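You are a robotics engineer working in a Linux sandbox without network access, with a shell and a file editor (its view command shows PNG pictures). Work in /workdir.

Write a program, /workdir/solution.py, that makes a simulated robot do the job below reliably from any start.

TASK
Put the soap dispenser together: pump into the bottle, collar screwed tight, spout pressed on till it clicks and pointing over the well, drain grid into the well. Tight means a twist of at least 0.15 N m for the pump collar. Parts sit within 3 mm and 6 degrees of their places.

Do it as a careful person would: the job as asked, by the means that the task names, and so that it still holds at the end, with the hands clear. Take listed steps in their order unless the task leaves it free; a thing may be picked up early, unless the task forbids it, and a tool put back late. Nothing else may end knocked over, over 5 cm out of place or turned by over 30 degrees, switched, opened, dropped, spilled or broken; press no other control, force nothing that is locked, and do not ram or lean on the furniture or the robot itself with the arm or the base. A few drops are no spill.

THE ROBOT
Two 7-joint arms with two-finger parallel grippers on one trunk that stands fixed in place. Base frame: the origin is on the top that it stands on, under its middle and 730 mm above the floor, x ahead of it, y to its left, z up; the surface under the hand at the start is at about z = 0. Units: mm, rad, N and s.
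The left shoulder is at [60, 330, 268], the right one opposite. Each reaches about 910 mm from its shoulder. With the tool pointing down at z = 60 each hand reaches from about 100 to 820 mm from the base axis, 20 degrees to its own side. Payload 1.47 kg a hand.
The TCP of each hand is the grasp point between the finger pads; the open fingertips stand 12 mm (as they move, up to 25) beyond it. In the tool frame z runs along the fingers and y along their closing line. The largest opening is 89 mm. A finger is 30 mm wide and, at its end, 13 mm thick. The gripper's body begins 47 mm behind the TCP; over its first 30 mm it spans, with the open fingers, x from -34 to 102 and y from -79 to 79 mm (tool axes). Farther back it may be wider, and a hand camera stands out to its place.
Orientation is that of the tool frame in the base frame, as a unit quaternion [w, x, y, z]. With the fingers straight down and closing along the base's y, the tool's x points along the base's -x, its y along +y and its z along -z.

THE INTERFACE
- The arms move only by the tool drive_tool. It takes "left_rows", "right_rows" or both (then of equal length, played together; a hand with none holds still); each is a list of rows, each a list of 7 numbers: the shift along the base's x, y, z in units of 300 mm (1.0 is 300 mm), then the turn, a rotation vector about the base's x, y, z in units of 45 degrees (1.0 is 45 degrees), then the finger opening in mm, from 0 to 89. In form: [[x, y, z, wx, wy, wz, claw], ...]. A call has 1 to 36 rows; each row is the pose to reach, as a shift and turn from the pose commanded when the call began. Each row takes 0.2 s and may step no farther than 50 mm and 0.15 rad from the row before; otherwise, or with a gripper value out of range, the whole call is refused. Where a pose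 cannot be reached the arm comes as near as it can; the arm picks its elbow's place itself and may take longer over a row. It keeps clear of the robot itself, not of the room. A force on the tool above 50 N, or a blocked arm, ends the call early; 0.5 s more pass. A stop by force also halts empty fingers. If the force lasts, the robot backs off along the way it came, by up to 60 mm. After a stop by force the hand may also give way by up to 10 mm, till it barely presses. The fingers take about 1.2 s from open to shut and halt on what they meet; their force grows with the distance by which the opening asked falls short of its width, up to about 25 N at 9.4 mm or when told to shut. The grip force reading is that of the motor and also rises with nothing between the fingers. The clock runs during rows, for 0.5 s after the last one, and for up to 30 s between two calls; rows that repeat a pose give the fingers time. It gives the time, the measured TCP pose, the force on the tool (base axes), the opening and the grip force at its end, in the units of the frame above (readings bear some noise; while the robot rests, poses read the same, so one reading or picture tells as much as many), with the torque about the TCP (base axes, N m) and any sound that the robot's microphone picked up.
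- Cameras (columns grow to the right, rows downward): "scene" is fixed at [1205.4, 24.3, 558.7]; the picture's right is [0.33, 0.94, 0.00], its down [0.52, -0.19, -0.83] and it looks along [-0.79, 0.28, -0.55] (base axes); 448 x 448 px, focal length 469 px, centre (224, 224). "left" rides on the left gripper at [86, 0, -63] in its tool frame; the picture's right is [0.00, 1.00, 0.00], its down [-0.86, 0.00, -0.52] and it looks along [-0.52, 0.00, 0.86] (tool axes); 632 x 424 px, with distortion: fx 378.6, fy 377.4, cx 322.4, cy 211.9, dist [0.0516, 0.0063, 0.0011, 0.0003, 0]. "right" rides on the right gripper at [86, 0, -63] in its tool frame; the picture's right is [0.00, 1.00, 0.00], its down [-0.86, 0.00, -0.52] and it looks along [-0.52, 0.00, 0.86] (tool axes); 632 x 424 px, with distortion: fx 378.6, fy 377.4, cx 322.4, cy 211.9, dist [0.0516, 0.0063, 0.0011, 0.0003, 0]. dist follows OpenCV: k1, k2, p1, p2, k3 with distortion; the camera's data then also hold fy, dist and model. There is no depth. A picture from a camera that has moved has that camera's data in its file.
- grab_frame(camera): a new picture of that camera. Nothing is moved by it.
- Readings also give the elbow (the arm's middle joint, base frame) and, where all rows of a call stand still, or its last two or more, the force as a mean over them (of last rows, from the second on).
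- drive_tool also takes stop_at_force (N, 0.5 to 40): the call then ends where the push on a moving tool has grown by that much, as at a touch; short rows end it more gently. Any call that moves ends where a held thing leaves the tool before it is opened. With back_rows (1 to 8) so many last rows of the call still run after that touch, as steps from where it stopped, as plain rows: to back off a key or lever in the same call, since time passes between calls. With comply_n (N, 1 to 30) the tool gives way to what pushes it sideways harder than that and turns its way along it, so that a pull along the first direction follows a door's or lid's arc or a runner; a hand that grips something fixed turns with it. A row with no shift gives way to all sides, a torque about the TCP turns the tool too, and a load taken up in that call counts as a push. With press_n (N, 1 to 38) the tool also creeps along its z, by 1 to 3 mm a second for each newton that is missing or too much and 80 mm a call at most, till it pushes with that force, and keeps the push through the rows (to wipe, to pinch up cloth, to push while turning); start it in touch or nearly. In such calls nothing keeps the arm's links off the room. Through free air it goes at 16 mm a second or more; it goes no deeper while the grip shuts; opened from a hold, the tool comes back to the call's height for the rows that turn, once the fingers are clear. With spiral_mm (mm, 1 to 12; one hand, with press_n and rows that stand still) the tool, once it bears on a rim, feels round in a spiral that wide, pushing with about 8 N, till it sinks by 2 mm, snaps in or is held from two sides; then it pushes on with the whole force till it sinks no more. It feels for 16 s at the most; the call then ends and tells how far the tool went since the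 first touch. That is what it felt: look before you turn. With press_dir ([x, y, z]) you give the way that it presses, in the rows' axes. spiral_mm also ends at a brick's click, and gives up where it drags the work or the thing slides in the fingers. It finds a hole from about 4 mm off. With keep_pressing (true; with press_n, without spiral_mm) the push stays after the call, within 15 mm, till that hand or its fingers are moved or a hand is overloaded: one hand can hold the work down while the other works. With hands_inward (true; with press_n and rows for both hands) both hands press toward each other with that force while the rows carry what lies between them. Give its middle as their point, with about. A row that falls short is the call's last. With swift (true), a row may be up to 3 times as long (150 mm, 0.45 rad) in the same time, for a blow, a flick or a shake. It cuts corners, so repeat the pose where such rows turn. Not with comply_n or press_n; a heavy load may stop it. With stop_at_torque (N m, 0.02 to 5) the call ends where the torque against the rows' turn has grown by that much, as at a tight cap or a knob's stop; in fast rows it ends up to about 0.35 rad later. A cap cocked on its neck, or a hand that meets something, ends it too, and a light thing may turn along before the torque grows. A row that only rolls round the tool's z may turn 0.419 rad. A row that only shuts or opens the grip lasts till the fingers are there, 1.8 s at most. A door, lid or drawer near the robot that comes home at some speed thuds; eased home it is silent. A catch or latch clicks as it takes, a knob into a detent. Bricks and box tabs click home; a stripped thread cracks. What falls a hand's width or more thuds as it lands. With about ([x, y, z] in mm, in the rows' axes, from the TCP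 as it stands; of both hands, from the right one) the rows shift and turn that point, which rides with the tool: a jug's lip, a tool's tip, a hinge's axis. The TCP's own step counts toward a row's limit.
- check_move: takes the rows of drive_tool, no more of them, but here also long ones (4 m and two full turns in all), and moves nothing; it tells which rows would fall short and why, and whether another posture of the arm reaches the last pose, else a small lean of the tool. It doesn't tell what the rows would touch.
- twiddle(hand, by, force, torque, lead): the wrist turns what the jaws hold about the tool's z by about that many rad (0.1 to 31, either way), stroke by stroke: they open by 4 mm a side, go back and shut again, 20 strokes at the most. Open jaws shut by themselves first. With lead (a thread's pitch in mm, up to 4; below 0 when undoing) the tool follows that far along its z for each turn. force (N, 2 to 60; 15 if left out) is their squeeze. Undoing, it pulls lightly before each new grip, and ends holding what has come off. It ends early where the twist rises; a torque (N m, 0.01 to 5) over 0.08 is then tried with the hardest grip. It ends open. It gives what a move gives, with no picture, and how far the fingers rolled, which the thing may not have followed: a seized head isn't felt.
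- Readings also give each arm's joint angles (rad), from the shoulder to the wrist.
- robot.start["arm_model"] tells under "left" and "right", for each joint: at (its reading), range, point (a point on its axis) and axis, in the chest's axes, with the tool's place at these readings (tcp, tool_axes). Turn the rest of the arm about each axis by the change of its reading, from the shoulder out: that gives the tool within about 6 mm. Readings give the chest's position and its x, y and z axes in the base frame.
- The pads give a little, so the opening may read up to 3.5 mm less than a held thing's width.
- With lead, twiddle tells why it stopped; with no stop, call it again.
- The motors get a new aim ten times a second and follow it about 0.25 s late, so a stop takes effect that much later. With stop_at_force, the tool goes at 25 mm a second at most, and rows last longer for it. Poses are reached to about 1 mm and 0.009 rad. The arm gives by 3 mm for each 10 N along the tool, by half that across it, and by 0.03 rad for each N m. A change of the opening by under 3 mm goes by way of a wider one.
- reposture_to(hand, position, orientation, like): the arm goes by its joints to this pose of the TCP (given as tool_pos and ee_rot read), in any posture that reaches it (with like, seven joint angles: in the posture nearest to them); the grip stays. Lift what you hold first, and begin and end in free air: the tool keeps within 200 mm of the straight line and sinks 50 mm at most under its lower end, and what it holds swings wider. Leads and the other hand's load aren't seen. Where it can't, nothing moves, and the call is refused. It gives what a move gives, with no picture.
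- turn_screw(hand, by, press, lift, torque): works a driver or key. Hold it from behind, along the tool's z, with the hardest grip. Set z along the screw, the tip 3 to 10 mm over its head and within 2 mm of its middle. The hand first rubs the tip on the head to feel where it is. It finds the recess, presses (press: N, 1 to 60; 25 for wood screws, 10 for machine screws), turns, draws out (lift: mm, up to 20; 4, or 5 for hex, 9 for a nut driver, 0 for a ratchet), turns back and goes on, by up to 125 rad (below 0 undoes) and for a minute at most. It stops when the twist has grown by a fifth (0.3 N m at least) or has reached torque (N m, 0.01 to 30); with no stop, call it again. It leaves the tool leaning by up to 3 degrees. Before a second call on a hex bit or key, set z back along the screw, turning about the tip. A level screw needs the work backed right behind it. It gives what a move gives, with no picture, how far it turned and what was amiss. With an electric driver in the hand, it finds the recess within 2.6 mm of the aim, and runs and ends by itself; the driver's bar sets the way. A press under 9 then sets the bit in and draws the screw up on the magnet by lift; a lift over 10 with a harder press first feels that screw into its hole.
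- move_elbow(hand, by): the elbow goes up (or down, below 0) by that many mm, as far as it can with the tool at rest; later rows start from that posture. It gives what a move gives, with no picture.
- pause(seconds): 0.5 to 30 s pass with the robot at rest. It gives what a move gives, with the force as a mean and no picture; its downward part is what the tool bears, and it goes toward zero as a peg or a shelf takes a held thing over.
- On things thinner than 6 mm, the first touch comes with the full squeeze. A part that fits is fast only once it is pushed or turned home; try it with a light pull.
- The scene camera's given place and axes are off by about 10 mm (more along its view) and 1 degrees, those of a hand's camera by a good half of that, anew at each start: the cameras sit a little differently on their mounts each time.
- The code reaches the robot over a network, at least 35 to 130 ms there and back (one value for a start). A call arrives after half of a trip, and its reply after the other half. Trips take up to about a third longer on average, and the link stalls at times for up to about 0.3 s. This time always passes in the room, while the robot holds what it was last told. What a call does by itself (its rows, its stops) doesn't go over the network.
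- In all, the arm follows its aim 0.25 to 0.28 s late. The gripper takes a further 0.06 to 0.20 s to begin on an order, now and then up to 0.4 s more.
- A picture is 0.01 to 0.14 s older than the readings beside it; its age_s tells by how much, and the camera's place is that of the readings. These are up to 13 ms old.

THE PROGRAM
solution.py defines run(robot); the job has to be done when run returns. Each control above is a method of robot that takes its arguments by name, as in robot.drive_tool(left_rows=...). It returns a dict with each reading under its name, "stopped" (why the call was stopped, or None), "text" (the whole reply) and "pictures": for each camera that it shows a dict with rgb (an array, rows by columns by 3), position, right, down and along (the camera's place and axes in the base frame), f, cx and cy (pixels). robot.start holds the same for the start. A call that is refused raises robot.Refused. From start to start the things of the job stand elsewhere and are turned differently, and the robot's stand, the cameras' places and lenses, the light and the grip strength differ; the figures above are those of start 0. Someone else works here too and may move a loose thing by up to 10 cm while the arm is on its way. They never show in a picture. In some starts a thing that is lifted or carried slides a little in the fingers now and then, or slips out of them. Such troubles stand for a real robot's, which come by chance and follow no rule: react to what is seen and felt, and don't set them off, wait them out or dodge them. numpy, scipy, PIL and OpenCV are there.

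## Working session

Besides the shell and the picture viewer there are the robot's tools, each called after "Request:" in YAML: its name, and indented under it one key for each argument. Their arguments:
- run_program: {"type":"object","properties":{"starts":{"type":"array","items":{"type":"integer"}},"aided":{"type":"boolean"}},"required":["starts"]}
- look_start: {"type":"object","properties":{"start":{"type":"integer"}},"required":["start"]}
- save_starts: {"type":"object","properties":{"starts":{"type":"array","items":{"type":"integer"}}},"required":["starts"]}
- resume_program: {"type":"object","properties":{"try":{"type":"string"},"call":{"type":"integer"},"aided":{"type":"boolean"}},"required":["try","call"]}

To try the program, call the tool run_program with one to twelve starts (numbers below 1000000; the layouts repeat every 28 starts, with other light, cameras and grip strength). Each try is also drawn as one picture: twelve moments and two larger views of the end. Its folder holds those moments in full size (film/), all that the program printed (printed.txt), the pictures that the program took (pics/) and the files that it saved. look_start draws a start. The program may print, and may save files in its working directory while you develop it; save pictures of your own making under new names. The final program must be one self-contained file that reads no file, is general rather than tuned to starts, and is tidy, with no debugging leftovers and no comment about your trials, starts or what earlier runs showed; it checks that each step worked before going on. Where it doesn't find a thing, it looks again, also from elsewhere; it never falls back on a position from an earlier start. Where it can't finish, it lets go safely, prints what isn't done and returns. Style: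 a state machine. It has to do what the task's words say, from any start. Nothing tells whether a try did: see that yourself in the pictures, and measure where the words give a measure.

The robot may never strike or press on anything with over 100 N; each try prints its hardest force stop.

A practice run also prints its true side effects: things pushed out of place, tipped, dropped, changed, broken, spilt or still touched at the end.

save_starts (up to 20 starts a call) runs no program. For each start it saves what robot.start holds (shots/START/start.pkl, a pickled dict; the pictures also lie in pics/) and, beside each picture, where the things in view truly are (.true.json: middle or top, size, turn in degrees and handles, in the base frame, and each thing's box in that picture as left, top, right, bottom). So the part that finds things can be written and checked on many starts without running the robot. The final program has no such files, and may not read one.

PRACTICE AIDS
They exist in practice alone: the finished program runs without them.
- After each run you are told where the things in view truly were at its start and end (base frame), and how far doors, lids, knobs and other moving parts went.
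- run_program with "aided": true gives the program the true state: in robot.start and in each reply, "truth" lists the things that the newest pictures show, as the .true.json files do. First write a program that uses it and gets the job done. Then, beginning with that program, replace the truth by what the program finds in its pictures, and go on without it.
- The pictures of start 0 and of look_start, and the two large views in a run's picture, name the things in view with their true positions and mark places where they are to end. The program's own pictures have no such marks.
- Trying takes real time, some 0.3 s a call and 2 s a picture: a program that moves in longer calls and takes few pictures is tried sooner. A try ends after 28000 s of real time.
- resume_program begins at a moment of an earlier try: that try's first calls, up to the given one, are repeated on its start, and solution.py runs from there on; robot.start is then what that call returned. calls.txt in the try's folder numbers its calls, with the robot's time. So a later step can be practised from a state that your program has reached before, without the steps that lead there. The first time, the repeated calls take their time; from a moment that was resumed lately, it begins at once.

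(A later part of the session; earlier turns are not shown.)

Request:
run_program:
  starts: [72,2082,2051,2050,2081,2052,13,2058,2028,2099,2091,2088]
  aided: true

```text
start 72: the program ran to its end; ended at 452 s after 132 calls; force stops 0; side effects: none; picture: runs/039_start72/film.png
truly, at the start (base frame, mm): soap dispenser middle [595.0, 274.0, 53.0], turned 82.0 degrees; soap pump middle [686.0, 87.0, 73.0], turned 112.0 degrees; drain grid middle [602.0, 469.0, 17.0], turned 90.0 degrees; pump collar middle [683.0, -2.0, 9.0], turned 110.0 degrees; pump spout middle [748.0, 195.0, 12.0], turned 87.0 degrees; spray bottle trigger middle [502.0, -342.0, 225.0], turned to -0.0 degrees (shut 0.0, open 20.0); spray bottle middle [470.0, -360.0, 135.0], turned -150.0 degrees; egg middle [418.0, 317.0, 26.0], turned 77.0 degrees; egg middle [418.0, 267.0, 26.0], turned 77.0 degrees; side plate middle [420.0, 300.0, 10.0], turned 90.0 degrees; mug middle [170.0, 220.0, 48.0], turned -130.0 degrees; kitchen scale middle [240.0, -280.0, 9.0], turned -90.0 degrees; measuring jug middle [200.0, -20.0, 73.0], turned -120.0 degrees
truly, at the end (base frame, mm): soap dispenser middle [596.0, 274.0, 53.0], turned 79.0 degrees; soap pump middle [586.0, 217.0, 81.0], turned 104.0 degrees; drain grid middle [604.0, 310.0, 25.0], turned 79.0 degrees; pump collar middle [586.0, 217.0, 102.0], turned -159.0 degrees; pump spout middle [590.0, 239.0, 150.0], turned 79.0 degrees; spray bottle trigger middle [502.0, -342.0, 225.0], turned to -0.0 degrees (shut 0.0, open 20.0); egg middle [418.0, 317.0, 26.0], turned 77.0 degrees; pump holder middle [686.0, 87.0, 48.0], turned 112.0 degrees; spray bottle middle [470.0, -360.0, 135.0], turned -150.0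 degrees; egg middle [418.0, 267.0, 26.0], turned 77.0 degrees; side plate middle [420.0, 300.0, 10.0], turned 90.0 degrees
truly, parts that move: spray bottle trigger turns from 0 (shut) to 20 (open) degrees: -0 at the start, -0 to -0 on the way, -0 at the end

start 2082: the program ran to its end; ended at 486 s after 145 calls; force stops 0; side effects: none; picture: runs/039_start2082/film.png
truly, at the start (base frame, mm): soap dispenser middle [591.0, 335.0, 53.0], turned 92.0 degrees; soap pump middle [659.0, 118.0, 73.0], turned 90.0 degrees; drain grid middle [733.0, 322.0, 17.0], turned 106.0 degrees; pump collar middle [625.0, 49.0, 9.0], turned 78.0 degrees; pump spout middle [747.0, 176.0, 12.0], turned 106.0 degrees; measuring jug middle [200.0, -20.0, 73.0], turned -120.0 degrees; egg middle [418.0, 317.0, 26.0], turned 77.0 degrees; tea towel middle [452.0, -20.0, 3.0]; egg middle [418.0, 267.0, 26.0], turned 77.0 degrees; side plate middle [420.0, 300.0, 10.0], turned 90.0 degrees; spray bottle middle [470.0, -360.0, 135.0], turned -150.0 degrees; kitchen scale middle [240.0, -280.0, 9.0], turned -90.0 degrees; pump holder middle [659.0, 118.0, 48.0], turned 90.0 degrees
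truly, at the end (base frame, mm): soap dispenser middle [590.0, 335.0, 53.0], turned 92.0 degrees; soap pump middle [592.0, 277.0, 81.0], turned 122.0 degrees; drain grid middle [588.0, 372.0, 25.0], turned 92.0 degrees; pump collar middle [592.0, 277.0, 102.0], turned 142.0 degrees; pump spout middle [591.0, 300.0, 150.0], turned 92.0 degrees; pump holder middle [659.0, 118.0, 48.0], turned 90.0 degrees; egg middle [418.0, 317.0, 26.0], turned 77.0 degrees; egg middle [418.0, 267.0, 26.0], turned 77.0 degrees; spray bottle middle [470.0, -360.0, 135.0], turned -150.0 degrees; side plate middle [420.0, 300.0, 10.0], turned 90.0 degrees

start 2051: the program ran to its end; ended at 513 s after 152 calls; force stops 0; side effects: none; picture: runs/039_start2051/film.png
truly, at the start (base frame, mm): soap dispenser middle [591.0, 283.0, 53.0], turned 94.0 degrees; soap pump middle [652.0, 91.0, 73.0], turned 109.0 degrees; drain grid middle [655.0, 480.0, 17.0], turned 133.0 degrees; pump collar middle [752.0, 81.0, 9.0], turned 127.0 degrees; pump spout middle [751.0, 169.0, 12.0], turned 86.0 degrees; measuring jug middle [200.0, -20.0, 73.0], turned -120.0 degrees; tea towel middle [452.0, -20.0, 3.0]; egg middle [418.0, 317.0, 26.0], turned 77.0 degrees; egg middle [418.0, 267.0, 26.0], turned 77.0 degrees; spray bottle trigger middle [502.0, -341.0, 225.0], turned to -0.0 degrees (shut 0.0, open 20.0); side plate middle [420.0, 300.0, 10.0], turned 90.0 degrees; mug middle [170.0, 220.0, 48.0], turned -130.0 degrees; pump holder middle [652.0, 91.0, 48.0], turned 109.0 degrees; spray bottle middle [470.0, -360.0, 135.0], turned -150.0 degrees; kitchen scale middle [240.0, -280.0, 9.0], turned -90.0 degrees
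truly, at the end (base frame, mm): soap dispenser middle [596.0, 283.0, 53.0], turned 88.0 degrees; soap pump middle [594.0, 224.0, 81.0], turned 121.0 degrees; drain grid middle [597.0, 320.0, 25.0], turned 88.0 degrees; pump collar middle [594.0, 225.0, 102.0], turned 120.0 degrees; pump spout middle [595.0, 247.0, 150.0], turned 89.0 degrees; spray bottle trigger middle [502.0, -341.0, 225.0], turned to -0.0 degrees (shut 0.0, open 20.0); pump holder middle [652.0, 91.0, 48.0], turned 109.0 degrees; egg middle [418.0, 317.0, 26.0], turned 77.0 degrees; spray bottle middle [470.0, -360.0, 135.0], turned -150.0 degrees; egg middle [418.0, 267.0, 26.0], turned 77.0 degrees; side plate middle [420.0, 300.0, 10.0], turned 90.0 degrees
truly, parts that move: spray bottle trigger turns from 0 (shut) to 20 (open) degrees: -0 at the start, -0 to -0 on the way, -0 at the end
Setback: the pump does not sit right

start 2050: the program ran to its end; ended at 578 s after 162 calls; force stops 0; side effects: none; picture: runs/039_start2050/film.png
truly, at the start (base frame, mm): soap dispenser middle [626.0, 284.0, 53.0], turned 90.0 degrees; soap pump middle [657.0, 88.0, 73.0], turned 99.0 degrees; drain grid middle [743.0, 344.0, 17.0], turned 95.0 degrees; pump collar middle [729.0, 80.0, 9.0], turned 76.0 degrees; pump spout middle [743.0, 188.0, 12.0], turned 97.0 degrees; egg middle [418.0, 317.0, 26.0], turned 77.0 degrees; egg middle [418.0, 267.0, 26.0], turned 77.0 degrees; side plate middle [420.0, 300.0, 10.0], turned 90.0 degrees; spray bottle trigger middle [502.0, -342.0, 225.0], turned to -0.0 degrees (shut 0.0, open 20.0); measuring jug middle [200.0, -20.0, 73.0], turned -120.0 degrees; tea towel middle [452.0, -20.0, 3.0]; mug middle [170.0, 220.0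, 48.0], turned -130.0 degrees; spray bottle middle [470.0, -360.0, 135.0], turned -150.0 degrees; kitchen scale middle [240.0, -280.0, 9.0], turned -90.0 degrees; pump holder middle [657.0, 88.0, 48.0], turned 99.0 degrees
truly, at the end (base frame, mm): soap dispenser middle [627.0, 283.0, 53.0], turned 89.0 degrees; soap pump middle [626.0, 226.0, 81.0], turned 108.0 degrees; drain grid middle [628.0, 321.0, 25.0], turned 89.0 degrees; pump collar middle [626.0, 225.0, 102.0], turned 52.0 degrees; pump spout middle [627.0, 248.0, 150.0], turned 89.0 degrees; spray bottle trigger middle [502.0, -342.0, 225.0], turned to -0.0 degrees (shut 0.0, open 20.0); egg middle [418.0, 317.0, 26.0], turned 77.0 degrees; pump holder middle [657.0, 88.0, 48.0], turned 99.0 degrees; spray bottle middle [470.0, -360.0, 135.0], turned -150.0 degrees; egg middle [418.0, 267.0, 26.0], turned 77.0 degrees; side plate middle [420.0, 300.0, 10.0], turned 90.0 degrees
truly, parts that move: spray bottle trigger turns from 0 (shut) to 20 (open) degrees: -0 at the start, -0 to -0 on the way, -0 at the end
Setback: the holder is not where it was
Setback: the holder is not where it was

start 2081: the program ran to its end; ended at 513 s after 156 calls; force stops 0; side effects: none; picture: runs/039_start2081/film.png
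truly, at the start (base frame, mm): soap dispenser middle [609.0, 315.0, 53.0], turned 87.0 degrees; soap pump middle [611.0, 86.0, 73.0], turned 83.0 degrees; drain grid middle [643.0, 495.0, 17.0], turned 103.0 degrees; pump collar middle [737.0, 136.0, 9.0], turned 68.0 degrees; pump spout middle [726.0, 306.0, 12.0], turned 112.0 degrees; pump holder middle [611.0, 86.0, 48.0], turned 83.0 degrees; tea towel middle [452.0, -20.0, 3.0]; egg middle [418.0, 317.0, 26.0], turned 77.0 degrees; spray bottle trigger middle [502.0, -342.0, 225.0], turned to -0.0 degrees (shut 0.0, open 20.0); side plate middle [420.0, 300.0, 10.0], turned 90.0 degrees; egg middle [418.0, 267.0, 26.0], turned 77.0 degrees; measuring jug middle [200.0, -20.0, 73.0], turned -120.0 degrees; spray bottle middle [470.0, -360.0, 135.0], turned -150.0 degrees; mug middle [170.0, 220.0, 48.0], turned -130.0 degrees
truly, at the end (base frame, mm): soap dispenser middle [607.0, 314.0, 53.0], turned 87.0 degrees; soap pump middle [604.0, 257.0, 81.0], turned 96.0 degrees; drain grid middle [610.0, 353.0, 25.0], turned 87.0 degrees; pump collar middle [605.0, 256.0, 102.0], turned 64.0 degrees; pump spout middle [606.0, 279.0, 150.0], turned 87.0 degrees; spray bottle trigger middle [502.0, -342.0, 225.0], turned to -0.0 degrees (shut 0.0, open 20.0); egg middle [418.0, 317.0, 26.0], turned 77.0 degrees; pump holder middle [611.0, 86.0, 48.0], turned 83.0 degrees; egg middle [418.0, 267.0, 26.0], turned 77.0 degrees; spray bottle middle [470.0, -360.0, 135.0], turned -150.0 degrees; side plate middle [420.0, 300.0, 10.0], turned 90.0 degrees
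truly, parts that move: spray bottle trigger turns from 0 (shut) to 20 (open) degrees: -0 at the start, -0 to -0 on the way, -0 at the end
Setback: the collar is not where it was

start 2052: the program ran to its end; ended at 866 s after 266 calls; force stops 0; side effects: none; picture: runs/039_start2052/film.png
truly, at the start (base frame, mm): soap dispenser middle [579.0, 277.0, 53.0], turned 90.0 degrees; soap pump middle [733.0, 91.0, 73.0], turned 112.0 degrees; drain grid middle [601.0, 501.0, 17.0], turned 72.0 degrees; pump collar middle [631.0, 40.0, 9.0], turned 103.0 degrees; pump spout middle [743.0, 201.0, 12.0], turned 135.0 degrees; egg middle [418.0, 267.0, 26.0], turned 77.0 degrees; egg middle [418.0, 317.0, 26.0], turned 77.0 degrees; tea towel middle [452.0, -20.0, 3.0]; side plate middle [420.0, 300.0, 10.0], turned 90.0 degrees; mug middle [170.0, 220.0, 48.0], turned -130.0 degrees; measuring jug middle [200.0, -20.0, 73.0], turned -120.0 degrees; pump holder middle [733.0, 91.0, 48.0], turned 112.0 degrees
truly, at the end (base frame, mm): soap dispenser middle [580.0, 279.0, 53.0], turned 87.0 degrees; soap pump middle [577.0, 221.0, 81.0], turned 120.0 degrees; drain grid middle [583.0, 316.0, 25.0], turned 87.0 degrees; pump collar middle [577.0, 221.0, 102.0], turned 113.0 degrees; pump spout middle [578.0, 243.0, 150.0], turned 88.0 degrees; egg middle [418.0, 317.0, 26.0], turned 77.0 degrees; pump holder middle [734.0, 90.0, 48.0], turned 112.0 degrees; egg middle [418.0, 267.0, 26.0], turned 77.0 degrees; spray bottle middle [470.0, -360.0, 135.0], turned -150.0 degrees; side plate middle [420.0, 300.0, 10.0], turned 90.0 degrees
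Setback: the arm was stopped: the held thing left the tool
The spout has slipped out of the fingers.
Setback: room had to be made for taking the spout
Setback: the spout was laid down to be taken anew
Setback: the spout does not sit right

start 13: the program ran to its end; ended at 473 s after 131 calls; force stops 0; side effects: none; picture: runs/039_start13/film.png
truly, at the start (base frame, mm): soap dispenser middle [598.0, 264.0, 53.0], turned 99.0 degrees; soap pump middle [621.0, 59.0, 73.0], turned 59.0 degrees; drain grid middle [730.0, 389.0, 17.0], turned 98.0 degrees; pump collar middle [622.0, -44.0, 9.0], turned 79.0 degrees; pump spout middle [724.0, 267.0, 12.0], turned 112.0 degrees; egg middle [418.0, 317.0, 26.0], turned 77.0 degrees; egg middle [418.0, 267.0, 26.0], turned 77.0 degrees; side plate middle [420.0, 300.0, 10.0], turned 90.0 degrees; pump holder middle [621.0, 59.0, 48.0], turned 59.0 degrees; tea towel middle [452.0, -20.0, 3.0]; mug middle [170.0, 220.0, 48.0], turned -130.0 degrees; measuring jug middle [200.0, -20.0, 73.0], turned -120.0 degrees
truly, at the end (base frame, mm): soap dispenser middle [602.0, 265.0, 53.0], turned 93.0 degrees; soap pump middle [605.0, 207.0, 81.0], turned 77.0 degrees; drain grid middle [600.0, 302.0, 25.0], turned 93.0 degrees; pump collar middle [605.0, 207.0, 102.0], turned 112.0 degrees; pump spout middle [604.0, 230.0, 150.0], turned 92.0 degrees; egg middle [418.0, 317.0, 26.0], turned 77.0 degrees; spray bottle middle [470.0, -360.0, 135.0], turned -150.0 degrees; egg middle [418.0, 267.0, 26.0], turned 77.0 degrees; side plate middle [420.0, 300.0, 10.0], turned 90.0 degrees; pump holder middle [621.0, 59.0, 48.0], turned 59.0 degrees

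start 2058: the program ran to its end; ended at 427 s after 131 calls; force stops 0; side effects: none; picture: runs/039_start2058/film.png
truly, at the start (base frame, mm): soap dispenser middle [616.0, 282.0, 53.0], turned 85.0 degrees; soap pump middle [652.0, 80.0, 73.0], turned 79.0 degrees; drain grid middle [684.0, 506.0, 17.0], turned 116.0 degrees; pump collar middle [755.0, 67.0, 9.0], turned 93.0 degrees; pump spout middle [711.0, 184.0, 12.0], turned 106.0 degrees; egg middle [418.0, 317.0, 26.0], turned 77.0 degrees; egg middle [418.0, 267.0, 26.0], turned 77.0 degrees; side plate middle [420.0, 300.0, 10.0], turned 90.0 degrees; tea towel middle [452.0, -20.0, 3.0]; spray bottle trigger middle [502.0, -342.0, 225.0], turned to -0.0 degrees (shut 0.0, open 20.0); pump holder middle [652.0, 80.0, 48.0], turned 79.0 degrees; measuring jug middle [200.0, -20.0, 73.0], turned -120.0 degrees; spray bottle middle [470.0, -360.0, 135.0], turned -150.0 degrees; mug middle [170.0, 220.0, 48.0], turned -130.0 degrees
truly, at the end (base frame, mm): soap dispenser middle [616.0, 282.0, 53.0], turned 83.0 degrees; soap pump middle [609.0, 224.0, 81.0], turned 83.0 degrees; drain grid middle [621.0, 320.0, 25.0], turned 83.0 degrees; pump collar middle [610.0, 224.0, 102.0], turned 106.0 degrees; pump spout middle [612.0, 247.0, 150.0], turned 83.0 degrees; spray bottle trigger middle [502.0, -342.0, 225.0], turned to -0.0 degrees (shut 0.0, open 20.0); egg middle [418.0, 317.0, 26.0], turned 77.0 degrees; pump holder middle [652.0, 80.0, 48.0], turned 79.0 degrees; spray bottle middle [470.0, -360.0, 135.0], turned -150.0 degrees; egg middle [418.0, 267.0, 26.0], turned 77.0 degrees; side plate middle [420.0, 300.0, 10.0], turned 90.0 degrees
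truly, parts that move: spray bottle trigger turns from 0 (shut) to 20 (open) degrees: -0 at the start, -0 to -0 on the way, -0 at the end

start 2028: the program ran to its end; ended at 476 s after 154 calls; force stops 0; side effects: none; picture: runs/039_start2028/film.png
truly, at the start (base frame, mm): soap dispenser middle [591.0, 316.0, 53.0], turned 83.0 degrees; soap pump middle [620.0, 68.0, 73.0], turned 123.0 degrees; drain grid middle [605.0, 516.0, 17.0], turned 83.0 degrees; pump collar middle [707.0, -23.0, 9.0], turned 67.0 degrees; pump spout middle [759.0, 165.0, 12.0], turned 103.0 degrees; egg middle [418.0, 317.0, 26.0], turned 77.0 degrees; tea towel middle [452.0, -20.0, 3.0]; pump holder middle [620.0, 68.0, 48.0], turned 123.0 degrees; egg middle [418.0, 267.0, 26.0], turned 77.0 degrees; side plate middle [420.0, 300.0, 10.0], turned 90.0 degrees; measuring jug middle [200.0, -20.0, 73.0], turned -120.0 degrees; spray bottle middle [470.0, -360.0, 135.0], turned -150.0 degrees
truly, at the end (base frame, mm): soap dispenser middle [592.0, 316.0, 53.0], turned 83.0 degrees; soap pump middle [584.0, 258.0, 81.0], turned 143.0 degrees; drain grid middle [596.0, 352.0, 25.0], turned 83.0 degrees; pump collar middle [585.0, 258.0, 102.0], turned 75.0 degrees; pump spout middle [587.0, 281.0, 150.0], turned 83.0 degrees; egg middle [418.0, 317.0, 26.0], turned 77.0 degrees; spray bottle middle [470.0, -360.0, 135.0], turned -150.0 degrees; egg middle [418.0, 267.0, 26.0], turned 77.0 degrees; side plate middle [420.0, 300.0, 10.0], turned 90.0 degrees; pump holder middle [620.0, 68.0, 48.0], turned 123.0 degrees
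Setback: the spout is not where it was

start 2099: the program ran to its end; ended at 491 s after 140 calls; force stops 0; side effects: none; picture: runs/039_start2099/film.png
truly, at the start (base frame, mm): soap dispenser middle [597.0, 260.0, 53.0], turned 87.0 degrees; soap pump middle [674.0, 89.0, 73.0], turned 110.0 degrees; drain grid middle [735.0, 358.0, 17.0], turned 111.0 degrees; pump collar middle [636.0, -19.0, 9.0], turned 83.0 degrees; pump spout middle [696.0, 241.0, 12.0], turned 102.0 degrees; tea towel middle [452.0, -20.0, 3.0]; pump holder middle [674.0, 89.0, 48.0], turned 110.0 degrees; egg middle [418.0, 317.0, 26.0], turned 77.0 degrees; egg middle [418.0, 267.0, 26.0], turned 77.0 degrees; side plate middle [420.0, 300.0, 10.0], turned 90.0 degrees; measuring jug middle [200.0, -20.0, 73.0], turned -120.0 degrees; mug middle [170.0, 220.0, 48.0], turned -130.0 degrees
truly, at the end (base frame, mm): soap dispenser middle [599.0, 259.0, 53.0], turned 84.0 degrees; soap pump middle [593.0, 202.0, 81.0], turned 113.0 degrees; drain grid middle [604.0, 296.0, 25.0], turned 84.0 degrees; pump collar middle [593.0, 202.0, 102.0], turned 111.0 degrees; pump spout middle [595.0, 224.0, 150.0], turned 84.0 degrees; pump holder middle [674.0, 89.0, 48.0], turned 110.0 degrees; egg middle [418.0, 317.0, 26.0], turned 77.0 degrees; spray bottle middle [470.0, -360.0, 135.0], turned -150.0 degrees; egg middle [418.0, 267.0, 26.0], turned 77.0 degrees; side plate middle [420.0, 300.0, 10.0], turned 90.0 degrees

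start 2091: the program ran to its end; ended at 477 s after 145 calls; force stops 0; side effects: none; picture: runs/039_start2091/film.png
truly, at the start (base frame, mm): soap dispenser middle [603.0, 281.0, 53.0], turned 85.0 degrees; soap pump middle [715.0, 93.0, 73.0], turned 81.0 degrees; drain grid middle [664.0, 503.0, 17.0], turned 108.0 degrees; pump collar middle [668.0, -11.0, 9.0], turned 58.0 degrees; pump spout middle [709.0, 183.0, 12.0], turned 92.0 degrees; egg middle [418.0, 317.0, 26.0], turned 77.0 degrees; egg middle [418.0, 267.0, 26.0], turned 77.0 degrees; side plate middle [420.0, 300.0, 10.0], turned 90.0 degrees; tea towel middle [452.0, -20.0, 3.0]; mug middle [170.0, 220.0, 48.0], turned -130.0 degrees; pump holder middle [715.0, 93.0, 48.0], turned 81.0 degrees; measuring jug middle [200.0, -20.0, 73.0], turned -120.0 degrees; spray bottle middle [470.0, -360.0, 135.0], turned -150.0 degrees
truly, at the end (base frame, mm): soap dispenser middle [604.0, 280.0, 53.0], turned 83.0 degrees; soap pump middle [597.0, 222.0, 82.0], turned 83.0 degrees; drain grid middle [609.0, 317.0, 25.0], turned 83.0 degrees; pump collar middle [597.0, 222.0, 102.0], turned 102.0 degrees; pump spout middle [600.0, 245.0, 150.0], turned 83.0 degrees; pump holder middle [715.0, 93.0, 48.0], turned 81.0 degrees; egg middle [418.0, 317.0, 26.0], turned 77.0 degrees; spray bottle middle [470.0, -360.0, 135.0], turned -150.0 degrees; egg middle [418.0, 267.0, 26.0], turned 77.0 degrees; side plate middle [420.0, 300.0, 10.0], turned 90.0 degrees
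Setback: the grid is not where it was

start 2088: the program ran to its end; ended at 1191 s after 307 calls; force stops 0; side effects: none; picture: runs/039_start2088/film.png
truly, at the start (base frame, mm): soap dispenser middle [595.0, 274.0, 53.0], turned 82.0 degrees; soap pump middle [686.0, 87.0, 73.0], turned 112.0 degrees; drain grid middle [602.0, 469.0, 17.0], turned 90.0 degrees; pump collar middle [683.0, -2.0, 9.0], turned 110.0 degrees; pump spout middle [748.0, 195.0, 12.0], turned 87.0 degrees; spray bottle trigger middle [502.0, -342.0, 225.0], turned to -0.0 degrees (shut 0.0, open 20.0); spray bottle middle [470.0, -360.0, 135.0], turned -150.0 degrees; egg middle [418.0, 317.0, 26.0], turned 77.0 degrees; egg middle [418.0, 267.0, 26.0], turned 77.0 degrees; side plate middle [420.0, 300.0, 10.0], turned 90.0 degrees; mug middle [170.0, 220.0, 48.0], turned -130.0 degrees; kitchen scale middle [240.0, -280.0, 9.0], turned -90.0 degrees; pump holder middle [686.0, 87.0, 48.0], turned 112.0 degrees
truly, at the end (base frame, mm): soap dispenser middle [595.0, 274.0, 53.0], turned 82.0 degrees; soap pump middle [587.0, 216.0, 81.0], turned 109.0 degrees; drain grid middle [600.0, 311.0, 25.0], turned 81.0 degrees; pump collar middle [587.0, 216.0, 102.0], turned 39.0 degrees; pump spout middle [590.0, 239.0, 150.0], turned 82.0 degrees; spray bottle trigger middle [502.0, -342.0, 225.0], turned to -0.0 degrees (shut 0.0, open 20.0); egg middle [418.0, 317.0, 26.0], turned 77.0 degrees; pump holder middle [686.0, 87.0, 48.0], turned 112.0 degrees; spray bottle middle [470.0, -360.0, 135.0], turned -150.0 degrees; egg middle [418.0, 267.0, 26.0], turned 77.0 degrees; side plate middle [420.0, 300.0, 10.0], turned 90.0 degrees
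truly, parts that move: spray bottle trigger turns from 0 (shut) to 20 (open) degrees: -0 at the start, -0 to -0 on the way, -0 at the end
Setback: the arm was stopped: the held thing left the tool
The spout has slipped out of the fingers.
Setback: the spout was laid down to be taken anew
Setback: the spout was laid down to be taken anew
Setback: the spout was laid down to be taken anew
```

```bash
cd /workdir; ls; ls runs | tail -5; wc -l dev/src/*.py; cat dev/build.sh
```

```text
__pycache__
dev
pics
runs
shots
solution.py
start0
039_start2082
039_start2088
039_start2091
039_start2099
039_start72
  144 dev/src/a_geometry.py
   91 dev/src/b_models.py
  374 dev/src/c_vision.py
  171 dev/src/d_arm.py
  356 dev/src/e_plan.py
  535 dev/src/f_job.py
 1671 total
#!/bin/bash
cd /workdir
cat dev/src/[a-y]_*.py > solution.py
[ "$1" = debug ] && cat dev/debug.py >> solution.py
[ -n "$2" ] && cat $2 >> solution.py
python -m py_compile solution.py && wc -l solution.py
```

```bash
cd /workdir; cat dev/src/f_job.py
```

```text
# ---------------------------------------------------------------------------- the job

OVERVIEWS = [viewpoint(np.array([x, y, 0.0]), heading, lean, distance) for x, y, heading, lean, distance in (
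    (660, 360, 0, 22, 400), (660, 100, 0, 22, 400), (690, 230, 0, 30, 320), (660, -60, -30, 25, 360),
    (660, 540, 20, 25, 360), (500, 460, 0, 15, 400), (500, 120, 0, 15, 400))]
SPAN = (170, 280)       # how far from its middle an overview is searched
SEEN, LIKELY, SURE = 0.6, 0.7, 0.8  # the credit needed where a thing is expected, in two views, and in one
MOST_SETBACKS = 18
COLLAR_DOWN = 94.0


class Job:
    """The state machine: each state is a method that returns the next one."""

    def __init__(self, robot):
        self.arm = Arm(robot)
        self.todo = list(PARTS)
        self.loose = {}         # shape: its pose in the base frame
        self.fitted = {}        # shape: its pose in the dispenser's frame
        self.missing = set()    # things that were not where they had been
        self.dropped = set()    # parts that may lie anyhow
        self.bare = np.zeros(len(CELLS), bool)      # where the table has been seen with nothing on it
        self.failed = []        # grasps that did not work out
        self.grip = None        # the held part's pose in the tool's frame
        self.width = 0.0        # its width between the pads
        self.errand = None      # the state that takes the held part on
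        self.seat = None        # where it is to go, in the dispenser's frame
        self.last_seen = None   # where a dropped part left the fingers
        self.holder_home = None     # where the holder stood, if it has been moved out of the way
        self.way_back = []      # the poses by which the hand gets clear of where it is
        self.screwings = 0
        self.tight = False
        self.setbacks = 0
        self.setbacks_in_hand = 0

    def run(self):
        state = self.prepare
        while state and self.setbacks < MOST_SETBACKS + 4:
            try:
                state = state()
            except (Setback, self.arm.robot.Refused) as trouble:
                self.note(trouble)
                state = self.recover
        if self.grip:
            self.abandon()
        if self.todo:
            print("Not done:", ", ".join(part.name for part in self.todo))

    def note(self, trouble):
        print("Setback:", trouble)
        self.setbacks += 1

    # ------------------------------------------------------------ what is known

    @property
    def part(self):
        return self.todo[0]

    @property
    def dispenser(self):
        return self.loose[DISPENSER]

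    def others(self, shape=None):
        """All known things but this one and the held one, each as shape and pose."""
        things = list(self.loose.items()) + [(s, self.dispenser @ pose) for s, pose in self.fitted.items()]
        return [(s, pose) for s, pose in things if s is not shape]

    def spots(self):
        return free_spots(self.bare, cloud_of(self.others()))

    def blockers(self, shape):
        held = [(self.part.shape, self.arm.tool @ self.grip)] if self.grip else []
        return self.others(shape) + held

    def refresh(self, views, shape):
        """Measures a loose thing anew."""
        known = self.loose[shape]
        doubt = ON_TABLE if shape.period or known.tilt > 10 else (30, 30, 0, 0, 0, 0)
        score, pose = best_fit(views, shape, [known], doubt, self.blockers(shape), share=0.15)
        if score < SURE + 0.05:
            starts = [known.nudged(np.r_[x, y, 0, 0, 0, yaw]) for x, y, yaw in box((-4, 4), (-4, 4), (-3, 3))]
            score, pose = best_of([(score, pose), best_fit(views, shape, starts, doubt, self.blockers(shape), 0.15)])
        if score < (SEEN if np.linalg.norm(known.step_to(pose)) < 8 else SURE):
            self.missing.add(shape)
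            raise Setback("the %s is not where it was" % shape.name)
        self.loose[shape] = pose

    def measure_grip(self, view):
        """Measures how the part lies in the fingers."""
        score, pose = fit_in_hand(view, self.part.shape, view.tool @ self.grip, self.others())
        if score < SEEN - 0.1:
            raise Setback("the %s is not seen in the fingers" % self.part.name)
        self.grip = view.tool.inv() @ pose

    def sits_right(self, views, part):
        """Measures a part on the dispenser."""
        shape, threaded = part.shape, part.shape is COLLAR and self.screwings > 0
        starts = [self.fitted[shape] @ Pose((0, 0, z), turn("z", yaw))
                  for z in (0, -5, 5, -10) for yaw in ((0, -8, 8) if shape is SPOUT else (0,))]
        doubt = (2, 2, 3, 2, 2, 10 if shape.period else 0)
        score, pose = best_fit(views, shape, [self.dispenser @ start for start in starts], doubt, self.others(shape))
        if score < SEEN:
            if not threaded:
                self.lose(shape, self.dispenser @ self.fitted.pop(shape).p)
            raise Setback("the %s is not seen on the dispenser" % shape.name)
        pose = self.fitted[shape] = self.dispenser.inv() @ pose
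        shift = pose.p - part.seat.p
        angle = max(pose.tilt, abs(wrap(pose.yaw, shape.period)) if shape.period else 0)
        placed = np.linalg.norm(shift[:2]) < 2.3 and shift[2] < 3.3 and angle < 4
        return threaded or (placed and (self.arm.clicked or shape is not SPOUT))

    def lose(self, shape, place):
        self.dropped.add(shape)
        self.last_seen = place

    def homes(self):
        """The poses of the next part if it has dropped straight into its place, or back into the holder."""
        return [self.dispenser @ self.part.seat] + [self.loose[HOLDER] @ IN_HOLDER] * (self.part.shape is PUMP)

    def guesses(self, view, centre, span, rests):
        """Poses at which the view may show the next part near the centre, wherever it fell, resting in these ways."""
        shape, poses = self.part.shape, []
        small = shape in (COLLAR, SPOUT)
        perch = self.loose[HOLDER] @ (0, 0, HOLDER_TOP) if small else self.dispenser @ (WELL_X, 0, WELL_RIM)
        places = [(centre * (1, 1, 0), span, self.others()), (perch, (30, 30) if small else (50, 50), ()),
                  (self.dispenser @ (WELL_X, 0, WELL_FLOOR), (50, 50), ())]
        for (place, extent, others), rest in itertools.product(places, rests):
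            if (np.abs(place - centre)[:2] < np.add(span, extent)).all():
                poses += candidates(view, shape, rest.shifted(place[2] * UP), place, extent, others, count=3)
        if shape is COLLAR:
            poses += [pose @ Pose(2 * shape.middle, OVERTURNED) for pose in poses if abs(pose.tilt - 90) < 45]
        return [pose for pose in poses if (np.abs(pose @ shape.middle - centre)[:2] < np.add(span, 5)).all()]

    def leads(self, view, rests):
        """The places in an overview that look most like the next part, resting in these ways."""
        shape = self.part.shape
        fits = [scored_fit([view], shape, start, ON_TABLE, self.others(), share=0.5)
                for start in self.homes() + self.guesses(view, view.aim, SPAN, rests)]
        return [pose @ shape.middle for score, pose in sorted(fits, key=first_of, reverse=True)[:6] if score > 0.47]

    def identify(self, views, lead):
        """The credit and the pose of the next part near that point, lying flat or else leaning on something."""
        shape, others = self.part.shape, self.others()

        def starts(rests):
            poses = [pose for view in views for pose in self.guesses(view, lead, (45, 45), rests)]
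            return sorted(poses, key=lambda pose: -sum(credit(view, shape, pose, others) for view in views))[:24]

        flats = [fit(views, shape, start, ON_TABLE, others)[0] for start in starts(self.part.rests)]
        flats = [pose for pose in flats if not overlaps(shape, pose, others)]
        flat = best_fit(views, shape, flats + self.homes(), ON_TABLE, others)
        if flat[0] > LIKELY:
            return flat
        askew = fit_askew(views, shape, flats[:8] + starts(self.part.leanings), others)
        return askew if askew[0] > flat[0] + 0.08 else flat

    # ------------------------------------------------------------ moves

    def travel(self, goal):
        """Out of where it is, up as far as is needed, across, and down to the goal."""
        arm = self.arm
        self.back_off()
        cloud = cloud_of(self.others())
        load = self.grip @ self.part.shape.corners if self.grip else None
        for level in range(100 if self.grip else 200, 400, 10):
            ends = [within_reach(Pose((*pose.p[:2], max(pose.p[2], level)), pose.R)) for pose in (arm.aim, goal)]
            if all(clearance(pose, max(arm.gap, arm.opening), cloud, load) > 17 for pose in line(*ends, 20)):
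                break
        arm.move(*ends)
        if ends[1].p[2] > goal.p[2] + 1:
            arm.move(goal, step=5, stop_at_force=5)

    def back_off(self):
        way, self.way_back = [pose for pose in self.way_back if pose.p[2] > self.arm.aim.p[2] + 1], []
        if way:
            self.arm.move(*way, step=10)

    def look_from(self, tool):
        self.back_off()
        if not self.grip:
            self.arm.opening = OPEN
        self.travel(tool)
        return self.arm.look()

    def look_round(self, point):
        """Two close views of the point from different sides."""
        return [self.look_from(vantage(point, azimuth(point) + side, self.others())) for side in (-50, 50)]

    def look_at_dispenser(self):
        """Two views from the side and from the well's end, by which it is measured anew."""
        target, yaw = self.dispenser @ (-10, 0, 85), self.dispenser.yaw
        headings = sorted((wrap(yaw - 90, 180), wrap(yaw) if abs(wrap(yaw)) < 125 else wrap(yaw + 180)),
                          key=lambda heading: abs(heading - heading_of(self.arm.aim.R)))
        views = [self.look_from(within_reach(viewpoint(target, heading, 8, 230))) for heading in headings]
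        self.refresh(views, DISPENSER)
        return views

    def take(self, shape, tool):
        """Comes down to this grasp, measuring the thing anew on the way, and closes the fingers on it."""
        arm, hold = self.arm, self.loose[shape].inv() @ tool
        self.back_off()
        arm.opening = self.width + PLAY
        self.travel(way_down(shape, tool)[0])
        self.refresh([arm.look()], shape)
        self.way_back = way_down(shape, self.loose[shape] @ hold)[::-1]
        arm.move(self.way_back[0], step=5, stop_at_force=4)
        self.refresh([arm.look()], shape)
        arm.approach(self.loose[shape] @ hold)
        arm.set_fingers(0)
        if abs(arm.gap - self.width) > 3.5:
            self.let_go()
            raise Setback("the fingers did not close on the " + shape.name)

    def move_holder(self, place):
        """Carries the holder, just clear of the table, to that place."""
        arm = self.arm
        tool = holder_grasp(self.loose[HOLDER], place.p - self.loose[HOLDER].p, cloud_of(self.others(HOLDER)))
        if not tool:
            raise Setback("there is no room to take the holder")
        self.width = HOLDER_WIDTH
        self.take(HOLDER, tool)
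        hold, raised = arm.tool.inv() @ self.loose[HOLDER], arm.aim.shifted(3 * UP)
        if not arm.go(raised, raised.shifted(place.p - self.loose[HOLDER].p), step=4, stop_at_force=8):
            arm.sink(8, force=4)
        self.loose[HOLDER] = Pose((arm.tool @ hold).p * (1, 1, 0), self.loose[HOLDER].R)
        self.let_go()
        self.way_back = way_down(HOLDER, arm.aim)[::-1]

    def drag(self, way):
        """Draws the next part along the table with the shut fingertips pressed on its top."""
        arm, shape = self.arm, self.part.shape
        if not way:
            raise Setback("there is no room to take the " + shape.name)
        first, last = way
        self.back_off()
        arm.opening = 0
        self.travel(way_down(shape, first)[0])
        self.way_back = way_down(shape, first)[::-1]
        self.lose(shape, last @ (0, 0, fingertip(0)))
        arm.move(self.way_back[0], first.shifted(6 * UP), step=4, stop_at_force=4)
        arm.sink(14, force=2.5)
        arm.go(arm.aim.shifted(last.p - first.p), step=4, press_n=4, press_dir=(-UP).tolist())
        arm.aim = arm.tool
        self.way_back = way_down(shape, arm.aim)[::-1]

    def let_go(self):
        self.grip = None
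        self.arm.aim = self.arm.tool
        self.arm.set_fingers(self.width + PLAY)

    def abandon(self):
        """Sets the held part gently on whatever is under it, and lifts the hand."""
        self.arm.sink(self.arm.tool.p[2], force=3, step=5)
        self.let_go()
        self.arm.go(self.arm.aim.shifted(100 * UP), step=5, stop_at_force=10)

    # ------------------------------------------------------------ states: finding things

    def prepare(self):
        self.arm.park_right()
        self.arm.reposture(OVERVIEWS[0])
        return self.calibrate

    def calibrate(self):
        """Finds the camera's true seat on the hand from views of the dispenser."""
        for overview in OVERVIEWS:
            views = [self.look_from(overview)]
            starts = candidates(views[0], DISPENSER, Pose(), views[0].aim, SPAN, ())
            score, pose = best_fit(views, DISPENSER, starts, (30, 30, 10, 1, 1, 30), (), share=0.5)
            if score > LIKELY:
                break
        else:
            raise Setback("the dispenser was not found")
        pose, mount = Pose(pose.p * (1, 1, 0), turn("z", pose.yaw)), Pose()
        for x, z, heading, lean, distance in ((0, 50, -90, 15, 300), (-30, 70, -85, 0, 240), (-30, 70, 0, 0, 240),
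                                              (-30, 70, 85, 0, 240), (0, 50, 90, 15, 300)):
            views.append(self.look_from(within_reach(viewpoint(pose @ (x, 0, z), heading, lean, distance))))
            views[-1].remount(mount)
            pose, mount = fit(views, DISPENSER, pose, ON_TABLE, reaches=(22, 14, 8, 4), mount=mount)
        pose, mount = fit(views, DISPENSER, pose, ON_TABLE, reaches=(4, 3, 2, 2), mount=mount)
        if min(credit(view, DISPENSER, pose) for view in views) < SEEN:
            raise Setback("the views of the dispenser don't agree")
        self.arm.mount, self.loose[DISPENSER] = mount, pose
        return self.survey

    def survey(self):
        """Finds the things that stand on the table, and the free places between them."""
        arm, current = self.arm, self.part.shape if self.todo else None
        elsewhere = {PUMP, *self.fitted, *self.dropped, current if self.grip else None}
        scores = {shape: SURE for shape in (DISPENSER, HOLDER, GRID, COLLAR, SPOUT) if shape not in elsewhere}
        measured = None if DISPENSER in self.missing else self.dispenser
        self.missing = set(scores)
        for number, overview in enumerate(OVERVIEWS):
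            if number and max(abs(arm.joints[0]), abs(arm.joints[2])) > 1.0:
                arm.reposture(arm.aim)
            view = self.look_from(overview)
            self.bare |= bare_cells(view)
            for shape in scores:
                others = [thing for thing in self.blockers(shape) if thing[0] not in self.missing]
                starts = [self.loose[shape]] if shape in self.loose else []
                starts += candidates(view, shape, Pose(), view.aim, SPAN, others)
                score, pose = best_fit([view], shape, starts, ON_TABLE, others, share=0.5)
                if score > scores[shape]:
                    scores[shape], self.loose[shape] = score, pose
                    self.missing.discard(shape)
                if shape is HOLDER and shape in self.loose and current is PUMP and not (self.grip or self.fitted):
                    self.loose[PUMP] = self.loose[HOLDER] @ IN_HOLDER
            if number and not self.missing & {DISPENSER, HOLDER, current}:
                break
        if DISPENSER in self.missing or HOLDER not in self.loose:
            raise Setback("the dispenser or the holder was not found")
        for shape in self.missing - {HOLDER}:
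            self.loose.pop(shape, None)
        if measured and np.linalg.norm(measured.step_to(self.dispenser)) < 7:
            self.loose[DISPENSER] = measured
        elif current not in self.fitted:
            self.look_at_dispenser()
        if self.grip:
            return self.errand
        if not self.todo:
            return self.tidy
        if current in self.fitted:
            return self.inspect
        return self.search if current in self.dropped or current in self.missing else self.pick

    def search(self):
        """Finds the next part where it has fallen or was laid down, in whatever way it lies."""
        part, tried, score, pose = self.part, [], 0.0, None
        self.loose.pop(part.shape, None)
        well = self.dispenser @ (WELL_X, 0, 15)
        near = well if self.last_seen is None else np.r_[self.last_seen[:2], 15]
        first, second = sorted(OVERVIEWS[:2], key=lambda tool: abs(tool.p[1] - near[1]))
        rounds = [(first, part.rests), (second, part.rests), (second, part.leanings), (first, part.leanings),
                  *((overview, part.rests) for overview in OVERVIEWS[2:])]
        for number, (overview, rests) in enumerate(rounds):
            for lead in self.leads(self.look_from(overview), rests) + [near, well] * (number == 1):
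                if score < LIKELY and all(np.linalg.norm(lead - other) > 30 for other in tried):
                    tried.append(lead)
                    score, pose = best_of([(score, pose), self.identify(self.look_round(lead), lead)])
            if score > (LIKELY if number < 3 else SEEN + 0.03):
                self.loose[part.shape] = pose
                return self.pick
        self.setbacks = min(self.setbacks + MOST_SETBACKS // 2, MOST_SETBACKS)
        raise Setback("the %s was not found" % part.name)

    # ------------------------------------------------------------ states: fitting a part

    def pick(self):
        """Takes the part for fitting it or, where it lies badly for that, for laying it down better."""
        arm, part, shape = self.arm, self.part, self.part.shape
        pose, cloud = self.loose[shape], cloud_of(self.others(shape))
        tool, self.width = best_grasp(part, pose, self.dispenser, cloud, self.failed), part.width
        self.errand = self.carry if tool else self.lay_down
        if not tool:
            tool, self.width = best_handle(part, pose, cloud, self.failed) or (None, 0)
        if not tool:
            self.failed = []
            return self.make_room
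        self.failed.append(tool)
        self.take(shape, tool)
        self.failed.pop()
        self.grip = arm.tool.inv() @ self.loose.pop(shape)
        if self.errand == self.carry:
            self.grip = squared(part, self.grip)
        arm.clicked &= shape is not SPOUT
        at_its_place = np.linalg.norm((self.dispenser @ part.seat.p - pose.p)[:2]) < 30
        self.way_back = way_in(part, arm.aim, self.dispenser)[1:] if at_its_place else way_up(part, arm.aim)
        self.setbacks_in_hand = 0
        return self.errand

    def carry(self):
        """Brings the held part over its place."""
        part = self.part
        cost, seat = best_seat(part, self.grip, self.dispenser, cloud_of(self.others()))
        if cost == np.inf:
            return self.lay_down
        self.seat = self.dispenser.inv() @ seat
        self.travel(way_in(part, seat @ self.grip.inv(), self.dispenser)[-1])
        return self.align

    def align(self):
        """Looks at the held part and its place, and lines them up."""
        arm, part = self.arm, self.part
        for _ in range(6):
            view = arm.look()
            self.measure_grip(view)
            if len(Edges(view, DISPENSER, self.dispenser, self.blockers(DISPENSER), 3).points) > 175:
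                self.refresh([view], DISPENSER)
            way = way_in(part, self.dispenser @ self.seat @ self.grip.inv(), self.dispenser)
            miss = arm.tool.step_to(way[1])
            shift, swing = np.linalg.norm(miss[:3]), np.linalg.norm(miss[3:])
            if shift < 4 and swing < 2:
                self.way_back = way[1:]
                return self.insert
            if strain(way, part.width, cloud_of(self.others())) == np.inf:
                break
            self.way_back = way[2:]
            arm.move(way[2] if swing > 5 else way[1], step=4, stop_at_force=4)
        raise Setback("the %s could not be lined up" % part.name)

    def insert(self):
        """Lowers the part into its place, giving way to what pushes it aside; the spout is pressed till it clicks."""
        arm, part = self.arm, self.part
        goal = self.dispenser @ self.seat @ self.grip.inv()
        arm.approach(goal.shifted((part.snug + 4) * UP), step=3)
        for attempt in range(6):
            force = 3.5 + (1.5 * attempt if part.shape is SPOUT else 0)
            touched = arm.sink(max(arm.tool.p[2] - goal.p[2], 0) + 7, force, step=1.2)
            short = arm.tool.p[2] - goal.p[2]
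            if arm.clicked if part.shape is SPOUT else touched and short < (0.28 + 0.08 * attempt) * part.snug:
                return self.release
            if not touched or short < -5:
                break
            arm.go(arm.aim.shifted(0.25 * np.clip(arm.force, -4, 4) * (1, 1, 0)), hold=1)
        self.missing.add(DISPENSER)
        raise Setback("the %s did not go home" % part.name)

    def release(self):
        arm, part = self.arm, self.part
        self.fitted[part.shape] = self.dispenser.inv() @ arm.tool @ self.grip
        self.let_go()
        self.way_back = way_in(part, arm.aim, self.dispenser)[1:]
        return self.inspect

    def inspect(self):
        """Checks the part on the dispenser, and chooses what it still needs."""
        views = self.look_at_dispenser()
        if self.part.shape is GRID:
            self.todo.insert(0, PARTS[-2])
            if self.sits_right(views, self.part):
                self.todo.pop(0)
        part, shape = self.part, self.part.shape
        if not self.sits_right(views, part):
            self.note("the %s does not sit right" % part.name)
            self.loose[shape] = self.dispenser @ self.fitted.pop(shape)
            self.lose(shape, self.loose[shape].p)
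            return self.pick if self.setbacks < MOST_SETBACKS else self.tidy
        if shape is COLLAR and not (self.tight and self.fitted[shape].p[2] < COLLAR_DOWN + 2.5):
            return self.screw if self.screwings < 4 else self.tidy
        self.todo.pop(0)
        return self.survey if self.todo else self.tidy

    def screw(self):
        """Runs the collar down its thread, then tightens it in a short stroke."""
        arm, part = self.arm, self.part
        height = min(self.fitted[COLLAR].p[2], part.seat.p[2])

        def grasp():
            collar = Pose(self.dispenser @ (NECK_X, 0, height))
            return collar @ part.hold(aimed(azimuth(collar.p)))

        arm.opening = 54
        self.travel(grasp().shifted(55 * UP))
        self.refresh([arm.look()], DISPENSER)
        self.way_back = [arm.aim]
        arm.approach(grasp())
        start, torque = arm.tool.p[2], max(0.25 - 0.04 * self.screwings, 0.17)
        turns = max(height - COLLAR_DOWN, 0) / PITCH + 0.6
        self.screwings += 1
        self.tight = any(arm.twiddle(turns / 2, 0.07) for _ in range(2)) and arm.twiddle(0.08, torque)
        self.fitted[COLLAR] = Pose((NECK_X, 0, max(height + arm.tool.p[2] - start, COLLAR_DOWN)))
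        return self.inspect

    # ------------------------------------------------------------ states: troubles and the end

    def recover(self):
        """Gets clear, and goes on with the held part or from a new look at everything."""
        arm = self.arm
        if self.grip:
            self.setbacks_in_hand += 1
            arm.set_fingers(0)
            if arm.gap < 2:
                print("The %s has slipped out of the fingers." % self.part.name)
                self.lose(self.part.shape, arm.tool.p)
                self.let_go()
        self.back_off()
        spent = self.setbacks >= MOST_SETBACKS
        if self.grip and (spent or self.setbacks_in_hand > 3):
            self.errand = self.lay_down
        if self.grip and DISPENSER not in self.missing:
            return self.errand
        arm.go(within_reach(Pose((*arm.aim.p[:2], max(arm.aim.p[2], 260)), arm.aim.R)), step=15, stop_at_force=10)
        if spent:
            return self.lay_down if self.grip else self.tidy
        if DISPENSER not in self.loose:
            return self.calibrate if arm.parked else self.prepare
        self.missing.add(DISPENSER)
        return self.survey

    def lay_down(self):
        """Sets the held part on a free place of the table, righted as far as the hand can lean."""
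        arm, part = self.arm, self.part
        self.errand = self.lay_down
        tool = best_release(part, self.grip, self.width, self.spots(), cloud_of(self.others()), arm.tool.p)
        self.travel(within_reach(tool.shifted(50 * UP)))
        self.way_back = [arm.aim]
        if not arm.go(tool.shifted(8 * UP), step=5, hold=0, stop_at_force=3):
            arm.sink(20, force=3)
        self.lose(part.shape, arm.tool.p)
        self.let_go()
        self.way_back = [within_reach(arm.aim @ Pose((0, 0, -35)))]
        self.note("the %s was laid down to be taken anew" % part.name)
        return self.recover

    def make_room(self):
        """Gets at a part that the hand has no room to take: moves the holder away, or else the part."""
        part, pose, holder = self.part, self.loose[self.part.shape], self.loose[HOLDER]
        band = (self.dispenser.p[0], self.spots()[:, 0].max())
        others = [thing for thing in self.others(part.shape) if thing[0] is not HOLDER]
        place = best_holder_place(part, pose, holder, others, band)
        if place:
            self.holder_home = self.holder_home or holder
            self.move_holder(place)
        else:
            self.drag(best_drag(part, pose, self.others(part.shape), band))
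        self.note("room had to be made for taking the " + part.name)
        return self.recover

    def tidy(self):
        """Puts the holder back where it stood."""
        if not self.holder_home or np.linalg.norm(self.holder_home.p - self.loose[HOLDER].p) < 15:
            return self.finish
        self.setbacks += 1
        self.move_holder(self.holder_home)
        return self.survey if self.setbacks < MOST_SETBACKS else self.finish

    def finish(self):
        self.travel(OVERVIEWS[0])
        return None


def run(robot):
    Job(robot).run()
```

```bash
cd /workdir; cat dev/st.sh dev/lg.sh; for s in 2050 2051 2052; do echo == $s; grep -n -i "setback\|slipped\|Not done" runs/039_start$s/printed.txt | cut -c1-200; done
```

```text
#!/bin/bash
# state sequence of a run
grep -E "^(==|!!|end)" /workdir/runs/$1_start$2/log.txt | sed 's/ real [0-9]*//; s/^== //; s/!! SETBACK \(.*\)/[\1]/' | awk '{ if ($0 ~ /^\[/) printf "%s ", $0; else { if ($2!=p) printf "\n %s: ", $2; p=$2; printf "%s ", $1 } }'; echo
#!/bin/bash
# lg.sh RUN START from-pattern [to-pattern] [keepJ]
f=/workdir/runs/$1_start$2/log.txt
sed -n "/$3/,/${4:-^end real}/p" $f | sed "s/stopped in row \([0-9]*\) (left hand): the force on the tool c.*/FSTOP\1/; s/ real [0-9]*//; s/, /,/g; s/  */ /g" | { [ -z "$5" ] && sed "s/J \[[^]]*\]//" || cat; } | cut -c1-${W:-175}
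== 2050
1:Setback: the holder is not where it was
2:Setback: the holder is not where it was
== 2051
1:Setback: the pump does not sit right
== 2052
1:Setback: the arm was stopped: the held thing left the tool
2:The spout has slipped out of the fingers.
3:Setback: room had to be made for taking the spout
4:Setback: the spout was laid down to be taken anew
5:Setback: the spout does not sit right
```

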